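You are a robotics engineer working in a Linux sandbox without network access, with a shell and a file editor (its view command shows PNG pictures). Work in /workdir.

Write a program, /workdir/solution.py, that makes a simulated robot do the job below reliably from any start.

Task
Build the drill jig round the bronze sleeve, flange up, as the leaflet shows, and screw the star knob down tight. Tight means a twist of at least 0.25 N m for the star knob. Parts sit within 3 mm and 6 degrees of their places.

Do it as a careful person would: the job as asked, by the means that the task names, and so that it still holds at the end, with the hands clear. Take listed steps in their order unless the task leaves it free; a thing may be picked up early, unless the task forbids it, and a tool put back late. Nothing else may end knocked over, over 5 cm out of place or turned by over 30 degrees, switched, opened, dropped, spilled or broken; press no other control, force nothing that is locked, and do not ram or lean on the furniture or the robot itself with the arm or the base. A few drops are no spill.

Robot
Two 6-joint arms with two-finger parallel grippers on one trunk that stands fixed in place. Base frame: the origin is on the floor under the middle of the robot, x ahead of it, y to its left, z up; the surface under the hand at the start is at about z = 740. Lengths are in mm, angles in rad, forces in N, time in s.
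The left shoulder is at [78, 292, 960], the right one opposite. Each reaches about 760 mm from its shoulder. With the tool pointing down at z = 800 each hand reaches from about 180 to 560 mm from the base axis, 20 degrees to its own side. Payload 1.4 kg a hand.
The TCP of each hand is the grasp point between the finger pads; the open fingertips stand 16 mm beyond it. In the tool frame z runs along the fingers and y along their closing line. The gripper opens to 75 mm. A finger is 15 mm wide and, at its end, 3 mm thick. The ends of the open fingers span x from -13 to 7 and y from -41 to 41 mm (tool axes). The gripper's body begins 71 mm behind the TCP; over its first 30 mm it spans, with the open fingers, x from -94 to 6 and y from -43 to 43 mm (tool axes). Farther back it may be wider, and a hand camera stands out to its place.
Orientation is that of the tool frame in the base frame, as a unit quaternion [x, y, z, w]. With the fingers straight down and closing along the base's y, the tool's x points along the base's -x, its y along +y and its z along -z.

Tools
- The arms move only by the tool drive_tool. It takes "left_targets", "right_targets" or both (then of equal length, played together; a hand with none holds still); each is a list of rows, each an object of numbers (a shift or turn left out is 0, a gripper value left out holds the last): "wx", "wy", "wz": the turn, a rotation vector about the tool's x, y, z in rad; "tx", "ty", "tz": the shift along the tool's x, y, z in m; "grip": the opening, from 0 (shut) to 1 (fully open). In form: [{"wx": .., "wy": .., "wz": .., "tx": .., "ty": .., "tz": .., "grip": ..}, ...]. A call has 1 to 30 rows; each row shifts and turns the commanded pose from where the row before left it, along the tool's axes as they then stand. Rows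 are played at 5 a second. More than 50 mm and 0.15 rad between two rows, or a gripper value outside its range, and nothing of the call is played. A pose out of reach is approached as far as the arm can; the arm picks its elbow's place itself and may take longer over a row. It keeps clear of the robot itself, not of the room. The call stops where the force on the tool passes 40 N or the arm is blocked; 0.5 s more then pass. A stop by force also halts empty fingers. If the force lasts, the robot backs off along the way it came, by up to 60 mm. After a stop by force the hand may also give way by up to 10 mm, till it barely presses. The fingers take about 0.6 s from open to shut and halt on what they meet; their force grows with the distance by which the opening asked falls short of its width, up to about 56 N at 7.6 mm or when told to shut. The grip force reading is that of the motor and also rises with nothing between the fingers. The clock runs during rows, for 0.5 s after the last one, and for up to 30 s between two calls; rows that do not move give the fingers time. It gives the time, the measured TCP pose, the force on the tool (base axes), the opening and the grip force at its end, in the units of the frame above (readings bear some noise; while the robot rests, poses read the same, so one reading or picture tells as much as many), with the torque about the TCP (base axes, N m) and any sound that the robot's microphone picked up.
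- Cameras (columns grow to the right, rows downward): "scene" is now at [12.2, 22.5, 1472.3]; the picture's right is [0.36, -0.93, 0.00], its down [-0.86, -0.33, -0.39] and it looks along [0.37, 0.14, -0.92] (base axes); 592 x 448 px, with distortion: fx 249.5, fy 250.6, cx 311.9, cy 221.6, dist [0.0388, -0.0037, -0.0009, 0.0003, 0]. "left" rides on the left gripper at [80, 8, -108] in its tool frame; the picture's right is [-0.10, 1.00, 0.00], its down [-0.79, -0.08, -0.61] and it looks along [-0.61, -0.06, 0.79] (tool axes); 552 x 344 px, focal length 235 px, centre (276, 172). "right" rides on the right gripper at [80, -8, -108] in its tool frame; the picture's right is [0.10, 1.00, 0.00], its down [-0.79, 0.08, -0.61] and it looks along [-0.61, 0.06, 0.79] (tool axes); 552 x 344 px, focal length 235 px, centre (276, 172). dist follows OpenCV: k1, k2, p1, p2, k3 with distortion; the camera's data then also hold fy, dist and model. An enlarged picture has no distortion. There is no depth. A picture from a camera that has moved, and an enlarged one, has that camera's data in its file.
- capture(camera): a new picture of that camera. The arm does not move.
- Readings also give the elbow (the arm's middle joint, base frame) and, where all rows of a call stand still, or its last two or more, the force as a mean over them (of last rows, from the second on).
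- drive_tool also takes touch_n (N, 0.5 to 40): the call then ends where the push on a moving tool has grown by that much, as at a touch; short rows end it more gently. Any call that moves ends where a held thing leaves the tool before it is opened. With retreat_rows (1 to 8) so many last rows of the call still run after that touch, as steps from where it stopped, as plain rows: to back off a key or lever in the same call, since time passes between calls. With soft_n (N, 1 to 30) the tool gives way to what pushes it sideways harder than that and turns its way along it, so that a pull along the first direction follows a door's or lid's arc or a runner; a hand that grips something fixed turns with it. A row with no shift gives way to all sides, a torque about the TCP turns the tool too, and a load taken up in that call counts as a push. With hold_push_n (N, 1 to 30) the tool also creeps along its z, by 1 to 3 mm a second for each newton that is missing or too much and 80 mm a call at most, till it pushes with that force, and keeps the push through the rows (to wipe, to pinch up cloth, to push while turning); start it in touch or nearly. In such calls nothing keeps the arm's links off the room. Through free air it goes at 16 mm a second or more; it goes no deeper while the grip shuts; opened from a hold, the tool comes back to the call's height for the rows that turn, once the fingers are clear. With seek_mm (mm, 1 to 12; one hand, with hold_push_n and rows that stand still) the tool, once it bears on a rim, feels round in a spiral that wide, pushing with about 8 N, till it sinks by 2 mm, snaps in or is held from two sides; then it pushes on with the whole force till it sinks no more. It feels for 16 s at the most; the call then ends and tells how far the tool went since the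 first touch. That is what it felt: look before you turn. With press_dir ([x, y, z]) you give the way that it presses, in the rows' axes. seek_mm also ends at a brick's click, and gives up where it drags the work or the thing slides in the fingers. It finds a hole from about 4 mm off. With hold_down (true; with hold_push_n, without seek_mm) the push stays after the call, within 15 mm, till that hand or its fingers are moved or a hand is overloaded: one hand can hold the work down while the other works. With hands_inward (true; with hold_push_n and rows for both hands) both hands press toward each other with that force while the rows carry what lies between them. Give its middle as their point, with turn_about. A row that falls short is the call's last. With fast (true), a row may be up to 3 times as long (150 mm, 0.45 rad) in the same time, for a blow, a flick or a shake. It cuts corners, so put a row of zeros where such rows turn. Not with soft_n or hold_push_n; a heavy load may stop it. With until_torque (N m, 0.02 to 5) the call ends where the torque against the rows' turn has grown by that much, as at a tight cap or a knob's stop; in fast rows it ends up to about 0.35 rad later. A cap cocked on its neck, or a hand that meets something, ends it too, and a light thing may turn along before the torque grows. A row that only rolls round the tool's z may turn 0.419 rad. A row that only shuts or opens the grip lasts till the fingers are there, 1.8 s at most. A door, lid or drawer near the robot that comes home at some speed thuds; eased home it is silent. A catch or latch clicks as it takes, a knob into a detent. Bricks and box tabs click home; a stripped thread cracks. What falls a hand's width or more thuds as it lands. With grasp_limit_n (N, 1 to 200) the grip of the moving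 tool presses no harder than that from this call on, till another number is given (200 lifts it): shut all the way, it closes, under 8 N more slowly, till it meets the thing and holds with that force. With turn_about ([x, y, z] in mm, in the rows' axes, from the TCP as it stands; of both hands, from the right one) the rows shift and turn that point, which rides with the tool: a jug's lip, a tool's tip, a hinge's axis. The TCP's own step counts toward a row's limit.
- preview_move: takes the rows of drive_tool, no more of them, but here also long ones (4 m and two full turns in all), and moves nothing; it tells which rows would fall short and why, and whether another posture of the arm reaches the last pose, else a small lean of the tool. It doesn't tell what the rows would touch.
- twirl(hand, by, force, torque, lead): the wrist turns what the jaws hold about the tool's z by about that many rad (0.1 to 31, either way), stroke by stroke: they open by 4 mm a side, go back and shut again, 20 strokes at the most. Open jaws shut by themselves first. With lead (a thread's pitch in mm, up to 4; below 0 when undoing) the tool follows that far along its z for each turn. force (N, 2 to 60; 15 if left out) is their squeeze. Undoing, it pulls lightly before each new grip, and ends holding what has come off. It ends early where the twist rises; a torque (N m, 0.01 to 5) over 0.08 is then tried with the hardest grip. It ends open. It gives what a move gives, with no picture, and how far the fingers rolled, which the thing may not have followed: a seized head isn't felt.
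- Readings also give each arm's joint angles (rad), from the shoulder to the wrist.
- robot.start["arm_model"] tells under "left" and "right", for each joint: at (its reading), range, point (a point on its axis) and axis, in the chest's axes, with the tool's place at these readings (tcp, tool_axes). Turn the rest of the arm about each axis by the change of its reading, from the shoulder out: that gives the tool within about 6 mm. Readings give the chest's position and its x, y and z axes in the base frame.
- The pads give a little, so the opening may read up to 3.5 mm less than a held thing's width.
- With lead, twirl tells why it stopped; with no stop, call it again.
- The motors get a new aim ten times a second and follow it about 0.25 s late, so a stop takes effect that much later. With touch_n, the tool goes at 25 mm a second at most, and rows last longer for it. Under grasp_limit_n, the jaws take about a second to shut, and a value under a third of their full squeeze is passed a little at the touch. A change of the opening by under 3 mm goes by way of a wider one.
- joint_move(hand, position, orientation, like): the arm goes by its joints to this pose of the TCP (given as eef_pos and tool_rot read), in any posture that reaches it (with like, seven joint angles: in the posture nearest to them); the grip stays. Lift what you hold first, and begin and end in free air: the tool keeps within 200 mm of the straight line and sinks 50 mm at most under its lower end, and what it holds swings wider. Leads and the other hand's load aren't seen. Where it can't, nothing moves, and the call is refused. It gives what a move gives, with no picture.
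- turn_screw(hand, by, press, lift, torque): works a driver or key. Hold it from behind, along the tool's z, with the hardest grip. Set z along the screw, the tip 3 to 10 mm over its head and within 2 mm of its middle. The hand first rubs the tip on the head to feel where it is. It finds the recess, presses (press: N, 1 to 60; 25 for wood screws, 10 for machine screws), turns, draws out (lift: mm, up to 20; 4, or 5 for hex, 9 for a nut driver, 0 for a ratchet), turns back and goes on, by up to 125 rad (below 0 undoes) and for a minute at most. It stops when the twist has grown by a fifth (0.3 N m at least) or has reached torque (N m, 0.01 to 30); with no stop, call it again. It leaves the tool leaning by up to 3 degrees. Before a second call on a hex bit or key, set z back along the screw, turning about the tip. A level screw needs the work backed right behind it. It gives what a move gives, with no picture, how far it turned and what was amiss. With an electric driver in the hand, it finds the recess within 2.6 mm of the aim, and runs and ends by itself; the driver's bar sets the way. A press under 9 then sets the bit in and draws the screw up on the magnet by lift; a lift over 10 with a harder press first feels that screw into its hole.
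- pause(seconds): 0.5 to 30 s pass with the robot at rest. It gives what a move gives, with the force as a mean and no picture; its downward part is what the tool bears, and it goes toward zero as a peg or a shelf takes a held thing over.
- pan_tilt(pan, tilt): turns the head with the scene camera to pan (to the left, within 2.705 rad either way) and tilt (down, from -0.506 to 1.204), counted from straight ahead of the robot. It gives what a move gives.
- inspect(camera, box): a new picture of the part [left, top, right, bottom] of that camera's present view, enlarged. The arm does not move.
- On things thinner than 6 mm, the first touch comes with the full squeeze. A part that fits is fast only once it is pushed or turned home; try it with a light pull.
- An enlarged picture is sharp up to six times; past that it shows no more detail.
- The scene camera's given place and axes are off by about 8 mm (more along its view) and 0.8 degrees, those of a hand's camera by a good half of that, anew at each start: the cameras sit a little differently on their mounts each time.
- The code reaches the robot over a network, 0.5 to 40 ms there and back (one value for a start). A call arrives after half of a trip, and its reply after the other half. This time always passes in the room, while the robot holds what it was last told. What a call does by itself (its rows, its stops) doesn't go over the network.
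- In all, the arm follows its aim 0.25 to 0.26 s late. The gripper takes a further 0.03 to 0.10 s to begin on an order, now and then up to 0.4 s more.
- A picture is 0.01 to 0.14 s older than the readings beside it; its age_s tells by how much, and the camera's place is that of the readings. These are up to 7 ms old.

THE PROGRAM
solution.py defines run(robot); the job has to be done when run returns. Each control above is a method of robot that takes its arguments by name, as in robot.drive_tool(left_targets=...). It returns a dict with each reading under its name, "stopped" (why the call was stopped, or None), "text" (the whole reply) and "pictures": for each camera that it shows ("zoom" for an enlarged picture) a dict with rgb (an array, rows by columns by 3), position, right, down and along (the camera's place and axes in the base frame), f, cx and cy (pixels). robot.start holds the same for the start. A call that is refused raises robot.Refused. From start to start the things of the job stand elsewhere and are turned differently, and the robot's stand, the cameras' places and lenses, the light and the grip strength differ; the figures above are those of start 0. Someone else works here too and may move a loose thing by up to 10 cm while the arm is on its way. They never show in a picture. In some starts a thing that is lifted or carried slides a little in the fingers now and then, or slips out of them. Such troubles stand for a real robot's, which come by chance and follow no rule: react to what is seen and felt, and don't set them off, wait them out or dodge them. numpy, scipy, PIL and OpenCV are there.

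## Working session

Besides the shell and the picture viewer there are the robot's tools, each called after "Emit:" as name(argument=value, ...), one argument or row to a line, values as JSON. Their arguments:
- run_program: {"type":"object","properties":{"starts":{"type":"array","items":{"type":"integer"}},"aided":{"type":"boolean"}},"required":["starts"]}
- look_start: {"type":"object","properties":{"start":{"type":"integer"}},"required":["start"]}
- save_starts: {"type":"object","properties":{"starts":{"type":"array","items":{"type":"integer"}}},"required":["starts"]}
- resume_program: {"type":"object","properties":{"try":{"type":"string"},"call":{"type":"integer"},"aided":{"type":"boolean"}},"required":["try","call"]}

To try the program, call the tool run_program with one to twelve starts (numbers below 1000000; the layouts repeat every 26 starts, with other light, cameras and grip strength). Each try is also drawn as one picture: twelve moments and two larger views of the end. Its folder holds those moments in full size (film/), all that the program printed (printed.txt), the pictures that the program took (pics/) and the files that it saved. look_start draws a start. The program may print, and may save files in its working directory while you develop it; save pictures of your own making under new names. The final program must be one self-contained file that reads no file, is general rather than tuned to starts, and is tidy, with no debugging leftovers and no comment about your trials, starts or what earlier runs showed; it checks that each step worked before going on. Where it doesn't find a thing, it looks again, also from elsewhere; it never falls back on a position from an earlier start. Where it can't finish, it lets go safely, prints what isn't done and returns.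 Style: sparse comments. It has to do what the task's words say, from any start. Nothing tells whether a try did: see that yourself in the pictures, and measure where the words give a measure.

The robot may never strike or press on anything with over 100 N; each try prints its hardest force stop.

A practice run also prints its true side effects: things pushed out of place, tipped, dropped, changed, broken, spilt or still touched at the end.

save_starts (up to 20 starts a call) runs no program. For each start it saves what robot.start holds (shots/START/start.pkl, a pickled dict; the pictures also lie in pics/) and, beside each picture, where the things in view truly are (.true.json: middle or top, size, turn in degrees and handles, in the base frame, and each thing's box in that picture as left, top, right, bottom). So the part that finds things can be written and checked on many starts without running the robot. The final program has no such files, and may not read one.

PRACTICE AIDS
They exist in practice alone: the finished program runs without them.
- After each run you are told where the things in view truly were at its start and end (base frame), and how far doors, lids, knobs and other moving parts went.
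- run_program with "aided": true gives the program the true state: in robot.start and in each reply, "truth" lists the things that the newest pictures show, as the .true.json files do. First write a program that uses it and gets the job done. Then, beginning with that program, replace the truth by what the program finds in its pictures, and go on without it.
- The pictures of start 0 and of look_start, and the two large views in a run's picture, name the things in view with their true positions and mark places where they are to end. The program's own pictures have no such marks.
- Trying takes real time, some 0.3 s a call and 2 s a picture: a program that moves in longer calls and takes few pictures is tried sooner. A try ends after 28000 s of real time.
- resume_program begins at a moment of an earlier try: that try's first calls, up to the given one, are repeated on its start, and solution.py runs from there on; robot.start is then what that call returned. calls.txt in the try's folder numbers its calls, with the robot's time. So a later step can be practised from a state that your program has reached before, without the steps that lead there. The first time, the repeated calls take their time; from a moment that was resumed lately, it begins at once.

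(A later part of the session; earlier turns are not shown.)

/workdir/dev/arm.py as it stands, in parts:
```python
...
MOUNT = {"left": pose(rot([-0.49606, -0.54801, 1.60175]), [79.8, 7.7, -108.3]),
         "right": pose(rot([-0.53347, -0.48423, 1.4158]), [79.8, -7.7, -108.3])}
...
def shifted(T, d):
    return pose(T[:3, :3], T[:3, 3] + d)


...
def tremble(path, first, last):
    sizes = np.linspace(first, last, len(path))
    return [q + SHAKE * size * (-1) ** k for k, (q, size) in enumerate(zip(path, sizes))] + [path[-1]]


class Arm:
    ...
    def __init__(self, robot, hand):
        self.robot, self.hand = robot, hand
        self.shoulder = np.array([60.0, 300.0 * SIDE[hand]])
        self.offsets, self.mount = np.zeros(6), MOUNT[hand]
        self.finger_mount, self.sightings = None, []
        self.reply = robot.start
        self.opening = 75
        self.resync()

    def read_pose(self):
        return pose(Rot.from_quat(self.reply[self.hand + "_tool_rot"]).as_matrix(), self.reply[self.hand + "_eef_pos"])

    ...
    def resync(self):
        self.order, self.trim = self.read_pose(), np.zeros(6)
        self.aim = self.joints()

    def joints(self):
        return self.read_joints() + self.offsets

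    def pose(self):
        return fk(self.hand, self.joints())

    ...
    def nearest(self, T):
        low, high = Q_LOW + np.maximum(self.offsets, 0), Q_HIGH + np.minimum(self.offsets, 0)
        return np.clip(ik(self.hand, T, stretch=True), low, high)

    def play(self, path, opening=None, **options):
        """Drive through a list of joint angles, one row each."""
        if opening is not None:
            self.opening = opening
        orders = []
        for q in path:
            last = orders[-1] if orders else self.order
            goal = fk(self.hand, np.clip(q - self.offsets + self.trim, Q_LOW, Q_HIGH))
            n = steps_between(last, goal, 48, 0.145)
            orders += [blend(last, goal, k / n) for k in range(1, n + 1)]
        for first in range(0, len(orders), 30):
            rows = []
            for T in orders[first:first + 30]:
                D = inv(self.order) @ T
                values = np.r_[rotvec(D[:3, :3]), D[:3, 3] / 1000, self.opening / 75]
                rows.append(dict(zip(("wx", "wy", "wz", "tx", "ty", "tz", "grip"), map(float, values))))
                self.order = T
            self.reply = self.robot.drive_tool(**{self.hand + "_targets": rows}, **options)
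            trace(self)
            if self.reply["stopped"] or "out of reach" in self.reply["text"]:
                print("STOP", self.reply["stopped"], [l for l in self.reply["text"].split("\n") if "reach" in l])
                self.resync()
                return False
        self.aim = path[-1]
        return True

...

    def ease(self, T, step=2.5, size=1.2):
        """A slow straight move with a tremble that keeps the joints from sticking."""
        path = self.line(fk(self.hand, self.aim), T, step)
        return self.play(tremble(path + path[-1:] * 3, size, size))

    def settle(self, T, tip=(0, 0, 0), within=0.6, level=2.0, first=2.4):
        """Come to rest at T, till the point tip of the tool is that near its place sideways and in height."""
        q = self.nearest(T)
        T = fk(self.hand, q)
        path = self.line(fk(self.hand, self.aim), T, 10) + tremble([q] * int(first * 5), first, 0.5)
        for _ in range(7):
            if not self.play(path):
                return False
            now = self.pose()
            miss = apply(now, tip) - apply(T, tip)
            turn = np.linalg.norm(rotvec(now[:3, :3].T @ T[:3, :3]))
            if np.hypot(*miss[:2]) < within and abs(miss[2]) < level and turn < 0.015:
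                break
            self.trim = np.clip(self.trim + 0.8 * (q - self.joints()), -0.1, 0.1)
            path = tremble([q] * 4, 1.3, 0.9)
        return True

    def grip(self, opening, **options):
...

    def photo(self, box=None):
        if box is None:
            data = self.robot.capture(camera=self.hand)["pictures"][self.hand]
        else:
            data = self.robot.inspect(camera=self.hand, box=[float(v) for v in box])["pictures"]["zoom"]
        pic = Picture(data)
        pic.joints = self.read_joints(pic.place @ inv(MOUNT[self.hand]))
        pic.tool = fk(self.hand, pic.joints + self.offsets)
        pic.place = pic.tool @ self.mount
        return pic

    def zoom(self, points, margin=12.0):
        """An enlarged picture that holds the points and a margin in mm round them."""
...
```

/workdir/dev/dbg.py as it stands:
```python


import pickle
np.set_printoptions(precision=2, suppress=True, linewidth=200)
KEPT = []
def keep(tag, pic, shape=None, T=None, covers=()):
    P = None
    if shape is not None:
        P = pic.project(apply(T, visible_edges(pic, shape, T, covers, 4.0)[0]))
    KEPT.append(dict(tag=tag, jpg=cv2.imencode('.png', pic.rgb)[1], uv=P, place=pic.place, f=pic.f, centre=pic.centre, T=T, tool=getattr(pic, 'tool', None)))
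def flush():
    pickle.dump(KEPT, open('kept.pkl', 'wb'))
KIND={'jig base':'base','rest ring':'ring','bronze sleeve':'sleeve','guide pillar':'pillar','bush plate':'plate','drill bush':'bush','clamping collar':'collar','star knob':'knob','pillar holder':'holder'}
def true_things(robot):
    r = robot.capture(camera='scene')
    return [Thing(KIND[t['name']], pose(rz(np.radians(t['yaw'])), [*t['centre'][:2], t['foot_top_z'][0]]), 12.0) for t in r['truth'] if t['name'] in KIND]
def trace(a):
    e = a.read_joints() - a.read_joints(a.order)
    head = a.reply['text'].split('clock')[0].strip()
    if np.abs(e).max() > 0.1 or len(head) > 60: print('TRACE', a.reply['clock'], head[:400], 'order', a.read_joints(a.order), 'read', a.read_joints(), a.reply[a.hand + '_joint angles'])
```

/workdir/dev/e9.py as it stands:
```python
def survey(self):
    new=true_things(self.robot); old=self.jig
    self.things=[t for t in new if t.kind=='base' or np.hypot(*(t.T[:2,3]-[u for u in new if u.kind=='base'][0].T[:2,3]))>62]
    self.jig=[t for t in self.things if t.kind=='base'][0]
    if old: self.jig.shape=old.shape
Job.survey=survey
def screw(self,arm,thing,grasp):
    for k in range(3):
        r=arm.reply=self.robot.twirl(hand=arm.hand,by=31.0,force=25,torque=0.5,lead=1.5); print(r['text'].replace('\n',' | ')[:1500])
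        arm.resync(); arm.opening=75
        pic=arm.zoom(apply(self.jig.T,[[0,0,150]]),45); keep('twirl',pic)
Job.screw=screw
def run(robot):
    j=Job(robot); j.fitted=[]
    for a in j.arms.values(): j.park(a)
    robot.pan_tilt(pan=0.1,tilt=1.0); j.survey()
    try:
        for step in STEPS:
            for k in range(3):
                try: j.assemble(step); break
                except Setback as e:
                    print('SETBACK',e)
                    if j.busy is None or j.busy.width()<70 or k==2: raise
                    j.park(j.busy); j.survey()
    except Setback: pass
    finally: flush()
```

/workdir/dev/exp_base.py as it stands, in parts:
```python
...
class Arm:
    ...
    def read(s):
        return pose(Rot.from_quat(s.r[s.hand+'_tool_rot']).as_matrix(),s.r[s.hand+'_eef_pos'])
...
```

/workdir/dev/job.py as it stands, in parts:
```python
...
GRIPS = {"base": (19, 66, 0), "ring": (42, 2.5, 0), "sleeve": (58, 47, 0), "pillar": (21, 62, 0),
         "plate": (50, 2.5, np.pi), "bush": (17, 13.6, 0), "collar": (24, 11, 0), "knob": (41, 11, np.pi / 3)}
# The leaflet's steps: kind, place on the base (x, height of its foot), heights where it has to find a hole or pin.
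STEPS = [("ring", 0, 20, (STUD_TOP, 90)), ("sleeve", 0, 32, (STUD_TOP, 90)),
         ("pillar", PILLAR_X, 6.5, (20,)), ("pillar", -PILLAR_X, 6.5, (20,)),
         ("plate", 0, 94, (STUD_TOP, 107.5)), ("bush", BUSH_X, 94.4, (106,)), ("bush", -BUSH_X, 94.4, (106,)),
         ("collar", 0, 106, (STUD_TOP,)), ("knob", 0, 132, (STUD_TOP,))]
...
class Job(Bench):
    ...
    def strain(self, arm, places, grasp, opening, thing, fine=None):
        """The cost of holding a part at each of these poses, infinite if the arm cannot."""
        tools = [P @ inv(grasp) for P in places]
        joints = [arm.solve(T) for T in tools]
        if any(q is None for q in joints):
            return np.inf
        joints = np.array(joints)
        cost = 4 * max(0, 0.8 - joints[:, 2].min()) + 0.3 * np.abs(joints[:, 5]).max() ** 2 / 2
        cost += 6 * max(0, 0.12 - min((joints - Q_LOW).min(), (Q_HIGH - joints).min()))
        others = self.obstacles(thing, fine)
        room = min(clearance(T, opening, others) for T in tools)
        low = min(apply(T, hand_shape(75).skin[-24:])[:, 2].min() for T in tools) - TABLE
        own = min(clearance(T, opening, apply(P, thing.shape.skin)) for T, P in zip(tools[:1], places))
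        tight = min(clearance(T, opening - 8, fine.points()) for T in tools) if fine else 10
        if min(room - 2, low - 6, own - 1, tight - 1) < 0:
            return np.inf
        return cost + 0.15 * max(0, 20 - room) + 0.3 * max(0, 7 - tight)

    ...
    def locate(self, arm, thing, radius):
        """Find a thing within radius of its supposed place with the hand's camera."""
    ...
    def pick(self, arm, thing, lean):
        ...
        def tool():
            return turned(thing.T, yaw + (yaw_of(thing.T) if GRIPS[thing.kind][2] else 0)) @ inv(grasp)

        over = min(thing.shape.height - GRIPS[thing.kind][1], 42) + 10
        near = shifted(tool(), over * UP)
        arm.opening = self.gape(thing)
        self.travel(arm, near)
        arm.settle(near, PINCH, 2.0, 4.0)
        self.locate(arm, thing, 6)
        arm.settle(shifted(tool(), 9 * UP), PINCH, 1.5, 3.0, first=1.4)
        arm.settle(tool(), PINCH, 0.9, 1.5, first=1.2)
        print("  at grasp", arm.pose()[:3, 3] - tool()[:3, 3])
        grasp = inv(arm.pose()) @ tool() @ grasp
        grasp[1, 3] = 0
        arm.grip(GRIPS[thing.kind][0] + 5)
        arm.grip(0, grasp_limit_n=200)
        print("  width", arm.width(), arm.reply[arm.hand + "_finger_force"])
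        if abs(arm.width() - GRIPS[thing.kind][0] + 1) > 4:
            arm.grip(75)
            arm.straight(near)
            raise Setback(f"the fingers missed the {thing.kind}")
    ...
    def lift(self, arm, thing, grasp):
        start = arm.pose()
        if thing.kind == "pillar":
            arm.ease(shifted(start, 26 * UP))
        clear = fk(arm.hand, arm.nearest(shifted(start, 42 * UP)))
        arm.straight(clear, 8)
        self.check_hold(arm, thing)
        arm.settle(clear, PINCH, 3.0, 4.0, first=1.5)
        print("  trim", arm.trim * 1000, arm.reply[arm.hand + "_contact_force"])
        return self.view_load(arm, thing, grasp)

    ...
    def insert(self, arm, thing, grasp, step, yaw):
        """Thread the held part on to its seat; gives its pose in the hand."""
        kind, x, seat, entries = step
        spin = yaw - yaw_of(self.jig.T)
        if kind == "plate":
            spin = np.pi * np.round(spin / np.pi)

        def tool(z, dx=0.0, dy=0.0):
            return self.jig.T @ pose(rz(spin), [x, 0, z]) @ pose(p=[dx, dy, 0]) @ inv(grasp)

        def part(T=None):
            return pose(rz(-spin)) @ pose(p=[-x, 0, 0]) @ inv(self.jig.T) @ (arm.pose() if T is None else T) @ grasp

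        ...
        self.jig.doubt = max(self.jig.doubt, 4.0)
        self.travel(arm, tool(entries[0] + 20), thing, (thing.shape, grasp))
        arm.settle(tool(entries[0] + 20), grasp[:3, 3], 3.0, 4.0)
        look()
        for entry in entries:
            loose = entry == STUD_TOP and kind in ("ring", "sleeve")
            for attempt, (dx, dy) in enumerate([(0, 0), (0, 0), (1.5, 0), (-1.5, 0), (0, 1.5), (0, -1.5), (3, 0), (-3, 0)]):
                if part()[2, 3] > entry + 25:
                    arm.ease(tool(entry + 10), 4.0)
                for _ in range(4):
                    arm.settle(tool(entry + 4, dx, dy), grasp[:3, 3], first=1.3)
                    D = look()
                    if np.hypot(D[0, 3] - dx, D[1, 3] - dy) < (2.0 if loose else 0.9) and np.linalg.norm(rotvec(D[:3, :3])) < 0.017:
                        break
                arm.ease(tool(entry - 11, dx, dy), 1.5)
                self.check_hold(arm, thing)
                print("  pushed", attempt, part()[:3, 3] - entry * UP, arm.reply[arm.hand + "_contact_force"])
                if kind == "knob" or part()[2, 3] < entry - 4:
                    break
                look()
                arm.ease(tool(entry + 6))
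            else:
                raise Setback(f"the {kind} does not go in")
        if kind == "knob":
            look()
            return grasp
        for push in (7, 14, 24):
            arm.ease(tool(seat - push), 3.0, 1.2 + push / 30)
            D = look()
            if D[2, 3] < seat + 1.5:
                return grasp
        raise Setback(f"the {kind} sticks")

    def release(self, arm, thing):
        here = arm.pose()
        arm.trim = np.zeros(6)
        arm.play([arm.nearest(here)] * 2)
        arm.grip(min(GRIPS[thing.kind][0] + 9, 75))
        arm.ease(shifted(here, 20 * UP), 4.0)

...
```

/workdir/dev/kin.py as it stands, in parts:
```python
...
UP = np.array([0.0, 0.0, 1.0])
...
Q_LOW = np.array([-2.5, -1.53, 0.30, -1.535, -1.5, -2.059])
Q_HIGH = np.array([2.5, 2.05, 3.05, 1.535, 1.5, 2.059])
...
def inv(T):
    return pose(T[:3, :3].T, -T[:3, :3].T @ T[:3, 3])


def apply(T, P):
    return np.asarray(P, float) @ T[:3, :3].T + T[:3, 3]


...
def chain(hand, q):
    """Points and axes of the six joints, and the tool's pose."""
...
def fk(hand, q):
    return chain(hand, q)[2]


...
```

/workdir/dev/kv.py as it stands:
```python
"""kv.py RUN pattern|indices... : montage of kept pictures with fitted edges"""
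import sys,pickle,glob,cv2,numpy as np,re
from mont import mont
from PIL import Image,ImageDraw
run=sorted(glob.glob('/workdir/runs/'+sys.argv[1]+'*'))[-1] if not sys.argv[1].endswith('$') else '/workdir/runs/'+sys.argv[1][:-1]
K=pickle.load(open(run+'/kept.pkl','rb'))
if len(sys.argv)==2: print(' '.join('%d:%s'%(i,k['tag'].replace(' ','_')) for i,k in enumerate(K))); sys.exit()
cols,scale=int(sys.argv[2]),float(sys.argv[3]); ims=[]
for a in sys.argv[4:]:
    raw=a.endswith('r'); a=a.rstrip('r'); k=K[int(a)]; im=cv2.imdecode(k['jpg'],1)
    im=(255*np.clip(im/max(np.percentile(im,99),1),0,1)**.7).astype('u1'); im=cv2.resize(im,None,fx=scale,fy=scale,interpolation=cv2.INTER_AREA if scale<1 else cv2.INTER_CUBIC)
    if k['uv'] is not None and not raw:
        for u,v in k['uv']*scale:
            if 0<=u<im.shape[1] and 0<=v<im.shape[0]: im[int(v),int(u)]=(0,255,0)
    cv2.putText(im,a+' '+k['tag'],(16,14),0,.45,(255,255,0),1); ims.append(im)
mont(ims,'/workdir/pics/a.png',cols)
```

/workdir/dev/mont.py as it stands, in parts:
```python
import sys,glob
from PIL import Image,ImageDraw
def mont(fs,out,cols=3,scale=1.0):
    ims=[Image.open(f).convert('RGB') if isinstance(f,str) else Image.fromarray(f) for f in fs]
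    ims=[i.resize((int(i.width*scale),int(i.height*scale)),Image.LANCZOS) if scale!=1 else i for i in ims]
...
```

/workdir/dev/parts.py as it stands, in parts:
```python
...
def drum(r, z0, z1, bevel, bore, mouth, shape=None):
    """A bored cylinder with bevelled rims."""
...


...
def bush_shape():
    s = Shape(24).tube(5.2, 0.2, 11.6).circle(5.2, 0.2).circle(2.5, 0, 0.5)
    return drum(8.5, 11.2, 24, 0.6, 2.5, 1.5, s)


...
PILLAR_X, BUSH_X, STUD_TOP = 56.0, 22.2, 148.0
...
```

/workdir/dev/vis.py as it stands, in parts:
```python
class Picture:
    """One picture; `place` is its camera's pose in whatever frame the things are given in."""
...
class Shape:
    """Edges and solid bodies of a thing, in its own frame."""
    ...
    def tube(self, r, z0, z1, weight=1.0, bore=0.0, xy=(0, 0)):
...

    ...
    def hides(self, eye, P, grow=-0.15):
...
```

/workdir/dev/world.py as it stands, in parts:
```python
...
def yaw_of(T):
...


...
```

View /workdir/pics/a.png

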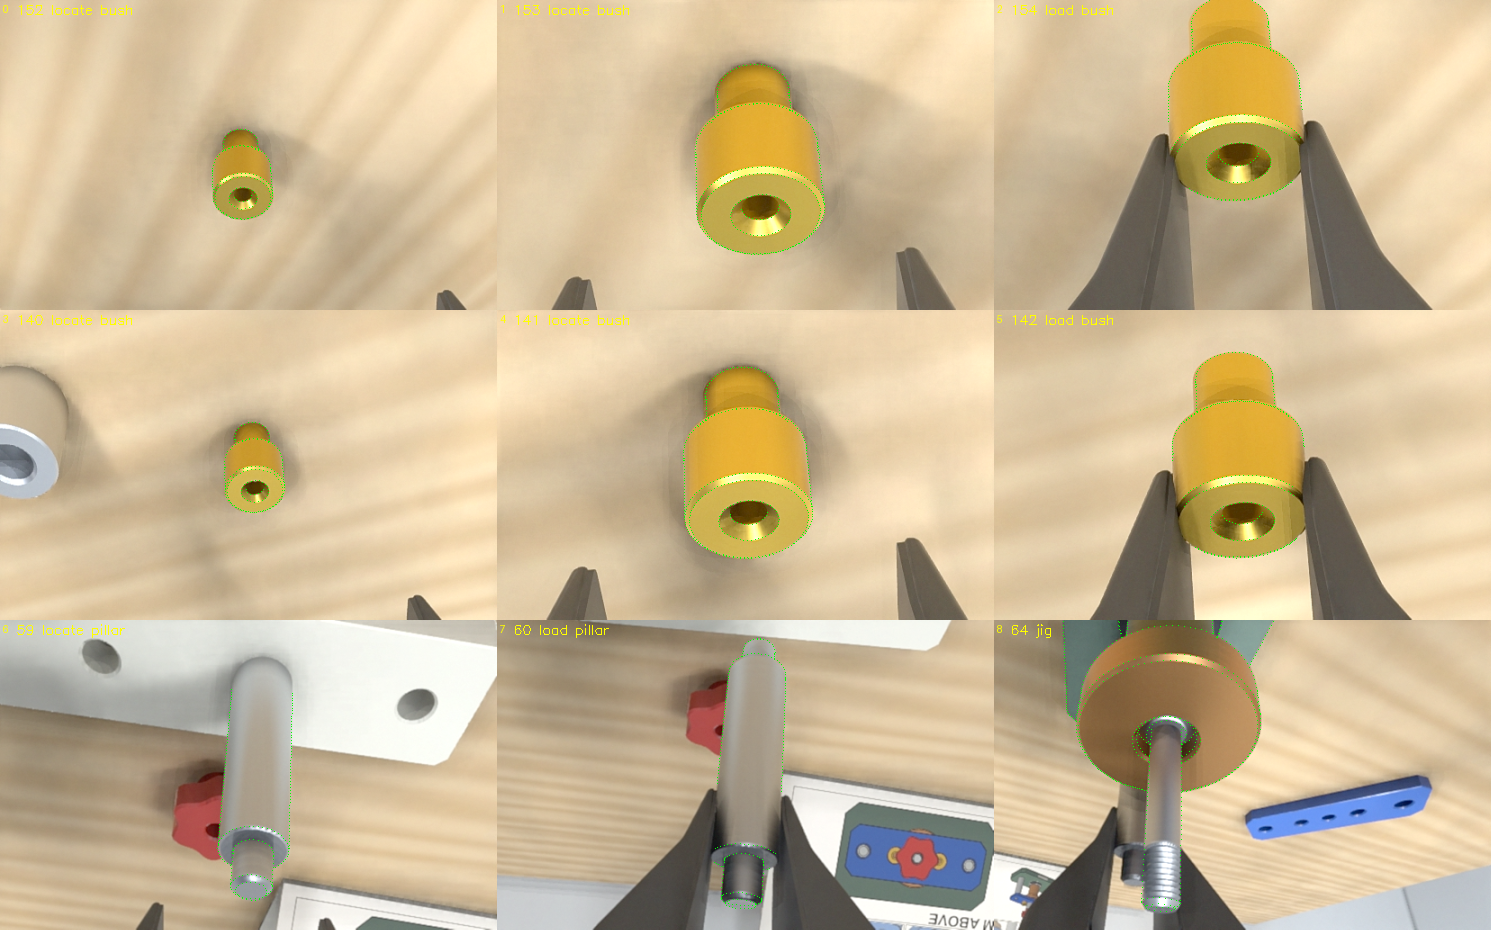

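```bash
cd /workdir/dev; grep -A8 '^plate' ../runs/018_start0/printed.txt | cut -c1-100 | tail -8; grep -c . ../runs/018_start0/printed.txt; awk '/^plate/,/^bush/' ../runs/018_start0/printed.txt | grep -E 'part at|pushed' | cut -c1-90; python3 - <<'E'
s=open('arm.py').read()
s=s.replace('''SHAKE = ''','''STIFFNESS = np.array([80, 80, 80, 10, 10, 10]) * 1e3
SHAKE = ''')
s=s.replace('''        self.opening = 75
''','''        self.opening = 75
        self.force, self.force_at = np.zeros(3), np.zeros(3)
''')
s=s.replace('''        self.order, self.trim = self.read_pose(), np.zeros(6)
''','''        self.order, self.trim, self.force = self.read_pose(), np.zeros(6), np.zeros(3)
''')
s=s.replace('''    def play(self, path, opening=None, **options):
        """Drive through a list of joint angles, one row each."""
        if opening is not None:
            self.opening = opening
        orders = []
        for q in path:
            last = orders[-1] if orders else self.order
            goal = fk(self.hand, np.clip(q - self.offsets + self.trim, Q_LOW, Q_HIGH))
''','''    def lead(self, q, force):
        """How far the soft joints must be led past q to exert that force at the tool's point force_at."""
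        P, axes, T = chain(self.hand, q)
        return np.cross(axes, apply(T, self.force_at) - P) @ force / STIFFNESS

    def play(self, path, opening=None, force=None, **options):
        """Drive through a list of joint angles, one row each, while the exerted force goes over to a new one."""
        if opening is not None:
            self.opening = opening
        forces = np.linspace(self.force, self.force if force is None else force, max(len(path) - 3, 2))
        self.force = forces[-1]
        orders = []
        for k, q in enumerate(path):
            last = orders[-1] if orders else self.order
            lead = self.lead(q, forces[min(k, len(forces) - 1)])
            goal = fk(self.hand, np.clip(q - self.offsets + self.trim + lead, Q_LOW, Q_HIGH))
''')
s=s.replace("def ease(self, T, step=2.5, size=1.2):","def ease(self, T, step=2.5, size=1.2, force=None):").replace("return self.play(tremble(path + path[-1:] * 3, size, size))","return self.play(tremble(path + path[-1:] * 4, size, size), force=force)")
s=s.replace("+ [path[-1]]\n","+ path[-1:] * 2\n")
s=s.replace('''        if box is None:
            data = self.robot.capture(camera=self.hand)["pictures"][self.hand]
        else:
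            data = self.robot.inspect(camera=self.hand, box=[float(v) for v in box])["pictures"]["zoom"]
        pic = Picture(data)
''','''        before = self.pose()
        self.reply = self.robot.inspect(camera=self.hand, box=[float(v) for v in box])
        pic = Picture(self.reply["pictures"]["zoom"])
''').replace("def photo(self, box=None)","def photo(self, box)")
s=s.replace('''        return pic

    def zoom''','''        DRIFT.append(np.r_[self.pose()[:3, 3] - before[:3, 3], pic.tool[:3, 3] - self.pose()[:3, 3]])
        return pic

    def zoom''')
s=s.replace('''            path = tremble([q] * 4, 1.3, 0.9)
''','''            path = tremble([q] * 4, 1.3, 0.9)
        SETTLE.append((_, within, *miss, turn, q[2]))
''')
open('arm.py','w').write(s)
s=open('dbg.py').read()
s=s.replace("KEPT = []","KEPT, DRIFT, SETTLE = [], [], []").replace("def flush():\n","def flush():\n    pickle.dump((DRIFT, SETTLE), open('stat.pkl', 'wb'))\n")
s=s.replace("np.abs(e).max() > 0.1","np.abs(e).max() > 0.25")
open('dbg.py','w').write(s)
s=open('parts.py').read()
s=s.replace("Shape(24).tube(5.2, 0.2, 11.6)","Shape(24).tube(5.2, 0.2, 11)").replace("drum(8.5, 11.2, 24","drum(8.5, 11, 24")
open('parts.py','w').write(s)
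s=open('job.py').read()
s=s.replace("94.4","95").replace(", 6.5, (20,)",", 6, (20,)").replace("(STUD_TOP, 107.5)","(STUD_TOP, 107)").replace('"bush": (17, 13.6, 0)','"bush": (16, 13, 0)')
s=s.replace("PINCH = ",'''WEIGHTS = {"ring": 1.0, "sleeve": 5.1, "pillar": 2.3, "plate": 6.0, "bush": 0.2, "collar": 0.7, "knob": 0.3}
PINCH = ''',1)
s=s.replace("cost = 4 * max(0, 0.8 - joints[:, 2].min())","cost = 5 * max(0, 1.0 - joints[:, 2].min())")
s=s.replace('''        return cost + 0.15 *''','''        if fine:
            eye = apply(inv(fine.T) @ tools[-1], MOUNT[arm.hand][:3, 3])
            cost += 5 * fine.shape.hides(eye, apply(inv(fine.T) @ places[-1], thing.shape.skin[::3]), 1.0).mean()
        return cost + 0.15 *''')
s=s.replace('''        print("  at grasp", arm.pose()[:3, 3] - tool()[:3, 3])
''','''        for _ in range(3):
            self.locate(arm, thing, 4)
            print("  at grasp", arm.pose()[:3, 3] - tool()[:3, 3])
            if np.linalg.norm(arm.pose()[:3, 3] - tool()[:3, 3]) < 2.0:
                break
            arm.settle(tool(), PINCH, 0.9, 1.5, first=1.2)
''')
s=s.replace('''        if thing.kind == "pillar":
            arm.ease(shifted(start, 26 * UP))
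''','''        arm.force_at = apply(grasp, UP * thing.shape.height / 2)
        arm.ease(shifted(start, 3 * UP), 1.0, force=WEIGHTS[thing.kind] * UP)
        if thing.kind == "pillar":
            arm.ease(shifted(start, 22 * UP), 1.5)
''')
s=s.replace('''                arm.ease(tool(entry - 11, dx, dy), 1.5)
''','''                arm.settle(tool(entry - 1, dx, dy), grasp[:3, 3], 1.5 if loose else 0.8, 2.5, first=1.2)
                arm.ease(tool(entry - 4, dx, dy), 0.7, force=(weight - 3 - min(attempt, 2) * 1.5) * UP)
''').replace('''                arm.ease(tool(entry + 6))
''','''                arm.ease(tool(entry + 6), force=weight * UP)
''').replace('''                    arm.ease(tool(entry + 10), 4.0)
''','''                    arm.ease(tool(entry + 10), 4.0, force=weight * UP)
''').replace('''        for push in (7, 14, 24):
            arm.ease(tool(seat - push), 3.0, 1.2 + push / 30)
''','''        arm.ease(tool(seat + 4), 3.0, force=weight * UP)
        for push in (2, 7, 14):
            arm.ease(tool(seat - 2), 1.5, 1.2 + push / 20, force=-push * UP)
''').replace('''        spin = yaw - yaw_of(self.jig.T)
''','''        weight, spin = WEIGHTS[kind], yaw - yaw_of(self.jig.T)
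''').replace('''        arm.trim = np.zeros(6)
        arm.play([arm.nearest(here)] * 2)
''','''        arm.play([arm.nearest(here)] * 5, force=np.zeros(3))
''')
open('job.py','w').write(s)
E
./build.sh kin.py vis.py parts.py arm.py world.py job.py dbg.py e9.py
```

```text
  locate plate 0.82 391 [431.34 359.84 741.08] [-1.66  3.84  1.08]
  locate plate 0.83 462 [430.94 360.45 741.33] [-0.4   0.61  0.25]
  at grasp [-0.72 -0.03 -1.16]
  width 49.6 56.0
  trim [ -1.61 -13.65  -7.81   4.24  -4.23  -2.51] [2.4, 0.2, -2.3]
  load 0.80 435 [-2.14 -0.01 -0.51] [ 0.25 -0.16 -0.09]
  load 0.81 437 [-0.07  0.03  0.07] [ 0.2  -0.04  0.04]
  jig 0.55 76 [6.22 7.5  1.01] [ 0.17 -0.32] sd [0.33 0.38 1.02]
282
  part at [ -7.78  -6.01 167.8 ] [ 0.03 -0.6  -0.72]
  part at [  1.97  -2.77 151.9 ] [0.58 0.19 0.1 ]
  part at [  0.59  -0.57 151.69] [0.12 0.08 0.32]
  pushed 0 [ 1.24 -0.97 -0.13] [0.4, 0.1, 3.0]
  part at [  2.06  -0.89 148.55] [-0.58 -0.59  0.53]
  part at [  4.16  -0.69 151.71] [ 0.05 -0.05  0.25]
  part at [  1.84   0.06 153.13] [-0.04 -0.18  0.  ]
  part at [  1.56  -1.05 153.35] [-0.02 -0.13 -0.16]
  part at [  0.76  -1.29 153.34] [-0.19 -0.02 -0.35]
  pushed 1 [ 1.45 -0.87  0.19] [-0.3, -0.3, 6.0]
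  part at [  2.49  -1.39 149.12] [-0.71 -0.72 -0.08]
  part at [  2.73  -0.62 150.06] [ 0.15 -0.09 -0.09]
  part at [  2.35  -0.49 150.74] [ 0.19  0.12 -0.1 ]
  part at [  2.07  -0.54 152.54] [ 0.02 -0.08  0.31]
  pushed 2 [ 2.3  -1.26  0.22] [-0.4, 0.1, 3.7]
  part at [  3.22  -1.61 148.95] [-0.53 -0.52  0.13]
  part at [ -0.71  -1.04 151.41] [ 0.03 -0.04 -0.3 ]
  part at [ -0.74  -1.25 151.73] [-0.27  0.06 -0.14]
  part at [ -0.95  -0.39 152.13] [-0.13  0.15  0.07]
  pushed 3 [ -1.52   0.49 -10.57] [0.1, 0.0, -2.4]
  part at [  0.75   0.09 110.22] [0.14 0.67 0.36]
  pushed 0 [-0.08  0.52 -8.74] [-1.6, 0.1, -1.8]
  part at [ 0.73  0.05 93.82] [-0.04 -0.1  -0.16]
```

Emit:
run_program(
  starts=[0],
  aided=true,
)

```text
start 0: the program crashed; ended at 12 s after 6 calls; force stops 0; side effects: none; picture: runs/019_start0/film.png
truly, at the start (base frame, mm): jig base middle [319.0, 145.0, 814.0], turned -171.0 degrees; rest ring middle [464.0, 63.0, 746.0], turned 159.0 degrees; bronze sleeve middle [504.0, 238.0, 771.0], turned -69.0 degrees; guide pillar middle [529.0, -174.0, 796.0], turned -92.0 degrees; drill bush middle [327.0, -195.0, 752.0], turned -138.0 degrees; guide pillar middle [526.0, -230.0, 796.0], turned -92.0 degrees; drill bush middle [402.0, 7.0, 752.0], turned 160.0 degrees; bush plate middle [433.0, 356.0, 746.0], turned -41.0 degrees; clamping collar middle [368.0, -50.0, 753.0], turned -83.0 degrees; star knob middle [600.0, -243.0, 753.0], turned 175.0 degrees; pillar holder middle [525.0, -258.0, 750.0], turned -92.0 degrees
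truly, at the end (base frame, mm): jig base middle [319.0, 145.0, 814.0], turned -171.0 degrees; rest ring middle [464.0, 63.0, 746.0], turned 159.0 degrees; bronze sleeve middle [504.0, 238.0, 771.0], turned -69.0 degrees; guide pillar middle [529.0, -174.0, 796.0], turned -92.0 degrees; drill bush middle [327.0, -195.0, 752.0], turned -138.0 degrees; guide pillar middle [526.0, -230.0, 796.0], turned -92.0 degrees; drill bush middle [402.0, 7.0, 752.0], turned 160.0 degrees; bush plate middle [433.0, 356.0, 746.0], turned -41.0 degrees; clamping collar middle [368.0, -50.0, 753.0], turned -83.0 degrees; star knob middle [600.0, -243.0, 753.0], turned 175.0 degrees; pillar holder middle [525.0, -258.0, 750.0], turned -92.0 degrees
ring left cost 2.0 [-13. 345.] t 3.6
Traceback (most recent call last):
  File "solution.py", line 1187, in run
    try: j.assemble(step); break
         ~~~~~~~~~~^^^^^^
  File "solution.py", line 1134, in assemble
    self.use(arm)
    ~~~~~~~~^^^^^
  File "solution.py", line 872, in use
    self.tune(arm)
    ~~~~~~~~~^^^^^
  File "solution.py", line 875, in tune
    stand = self.calibrate(arm, self.jig)
  File "solution.py", line 799, in calibrate
    if arm.finger_mount is None and not arm.find_fingers():
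                                        ~~~~~~~~~~~~~~~~^^
  File "solution.py", line 659, in find_fingers
    pic = self.photo([156, 100, 396, 250])
  File "solution.py", line 643, in photo
    DRIFT.append(np.r_[self.pose()[:3, 3] - before[:3, 3], pic.tool[:3, 3] - self.pose()[:3, 3]])
                       ~~~~~~~~~^^
  File "solution.py", line 547, in pose
    return fk(self.hand, self.joints())
                         ~~~~~~~~~~~^^
  File "solution.py", line 544, in joints
    return self.read_joints() + self.offsets
           ~~~~~~~~~~~~~~~~^^
  File "solution.py", line 537, in read_joints
    return ik(self.hand, self.read_pose() if T is None else T, stretch=True)
                         ~~~~~~~~~~~~~~^^
  File "solution.py", line 534, in read_pose
    return pose(Rot.from_quat(self.reply[self.hand + "_tool_rot"]).as_matrix(), self.reply[self.hand + "_eef_pos"])
                              ~~~~~~~~~~^^^^^^^^^^^^^^^^^^^^^^^^^
KeyError: 'left_tool_rot'
```

```bash
cd /workdir/dev; grep '^plate' ../runs/018_start0/printed.txt; python3 kv.py 018 3 0.9 104 107 108 109 110 117
```

```text
plate left cost 1.7 [10.    8.75] t 275.5
```

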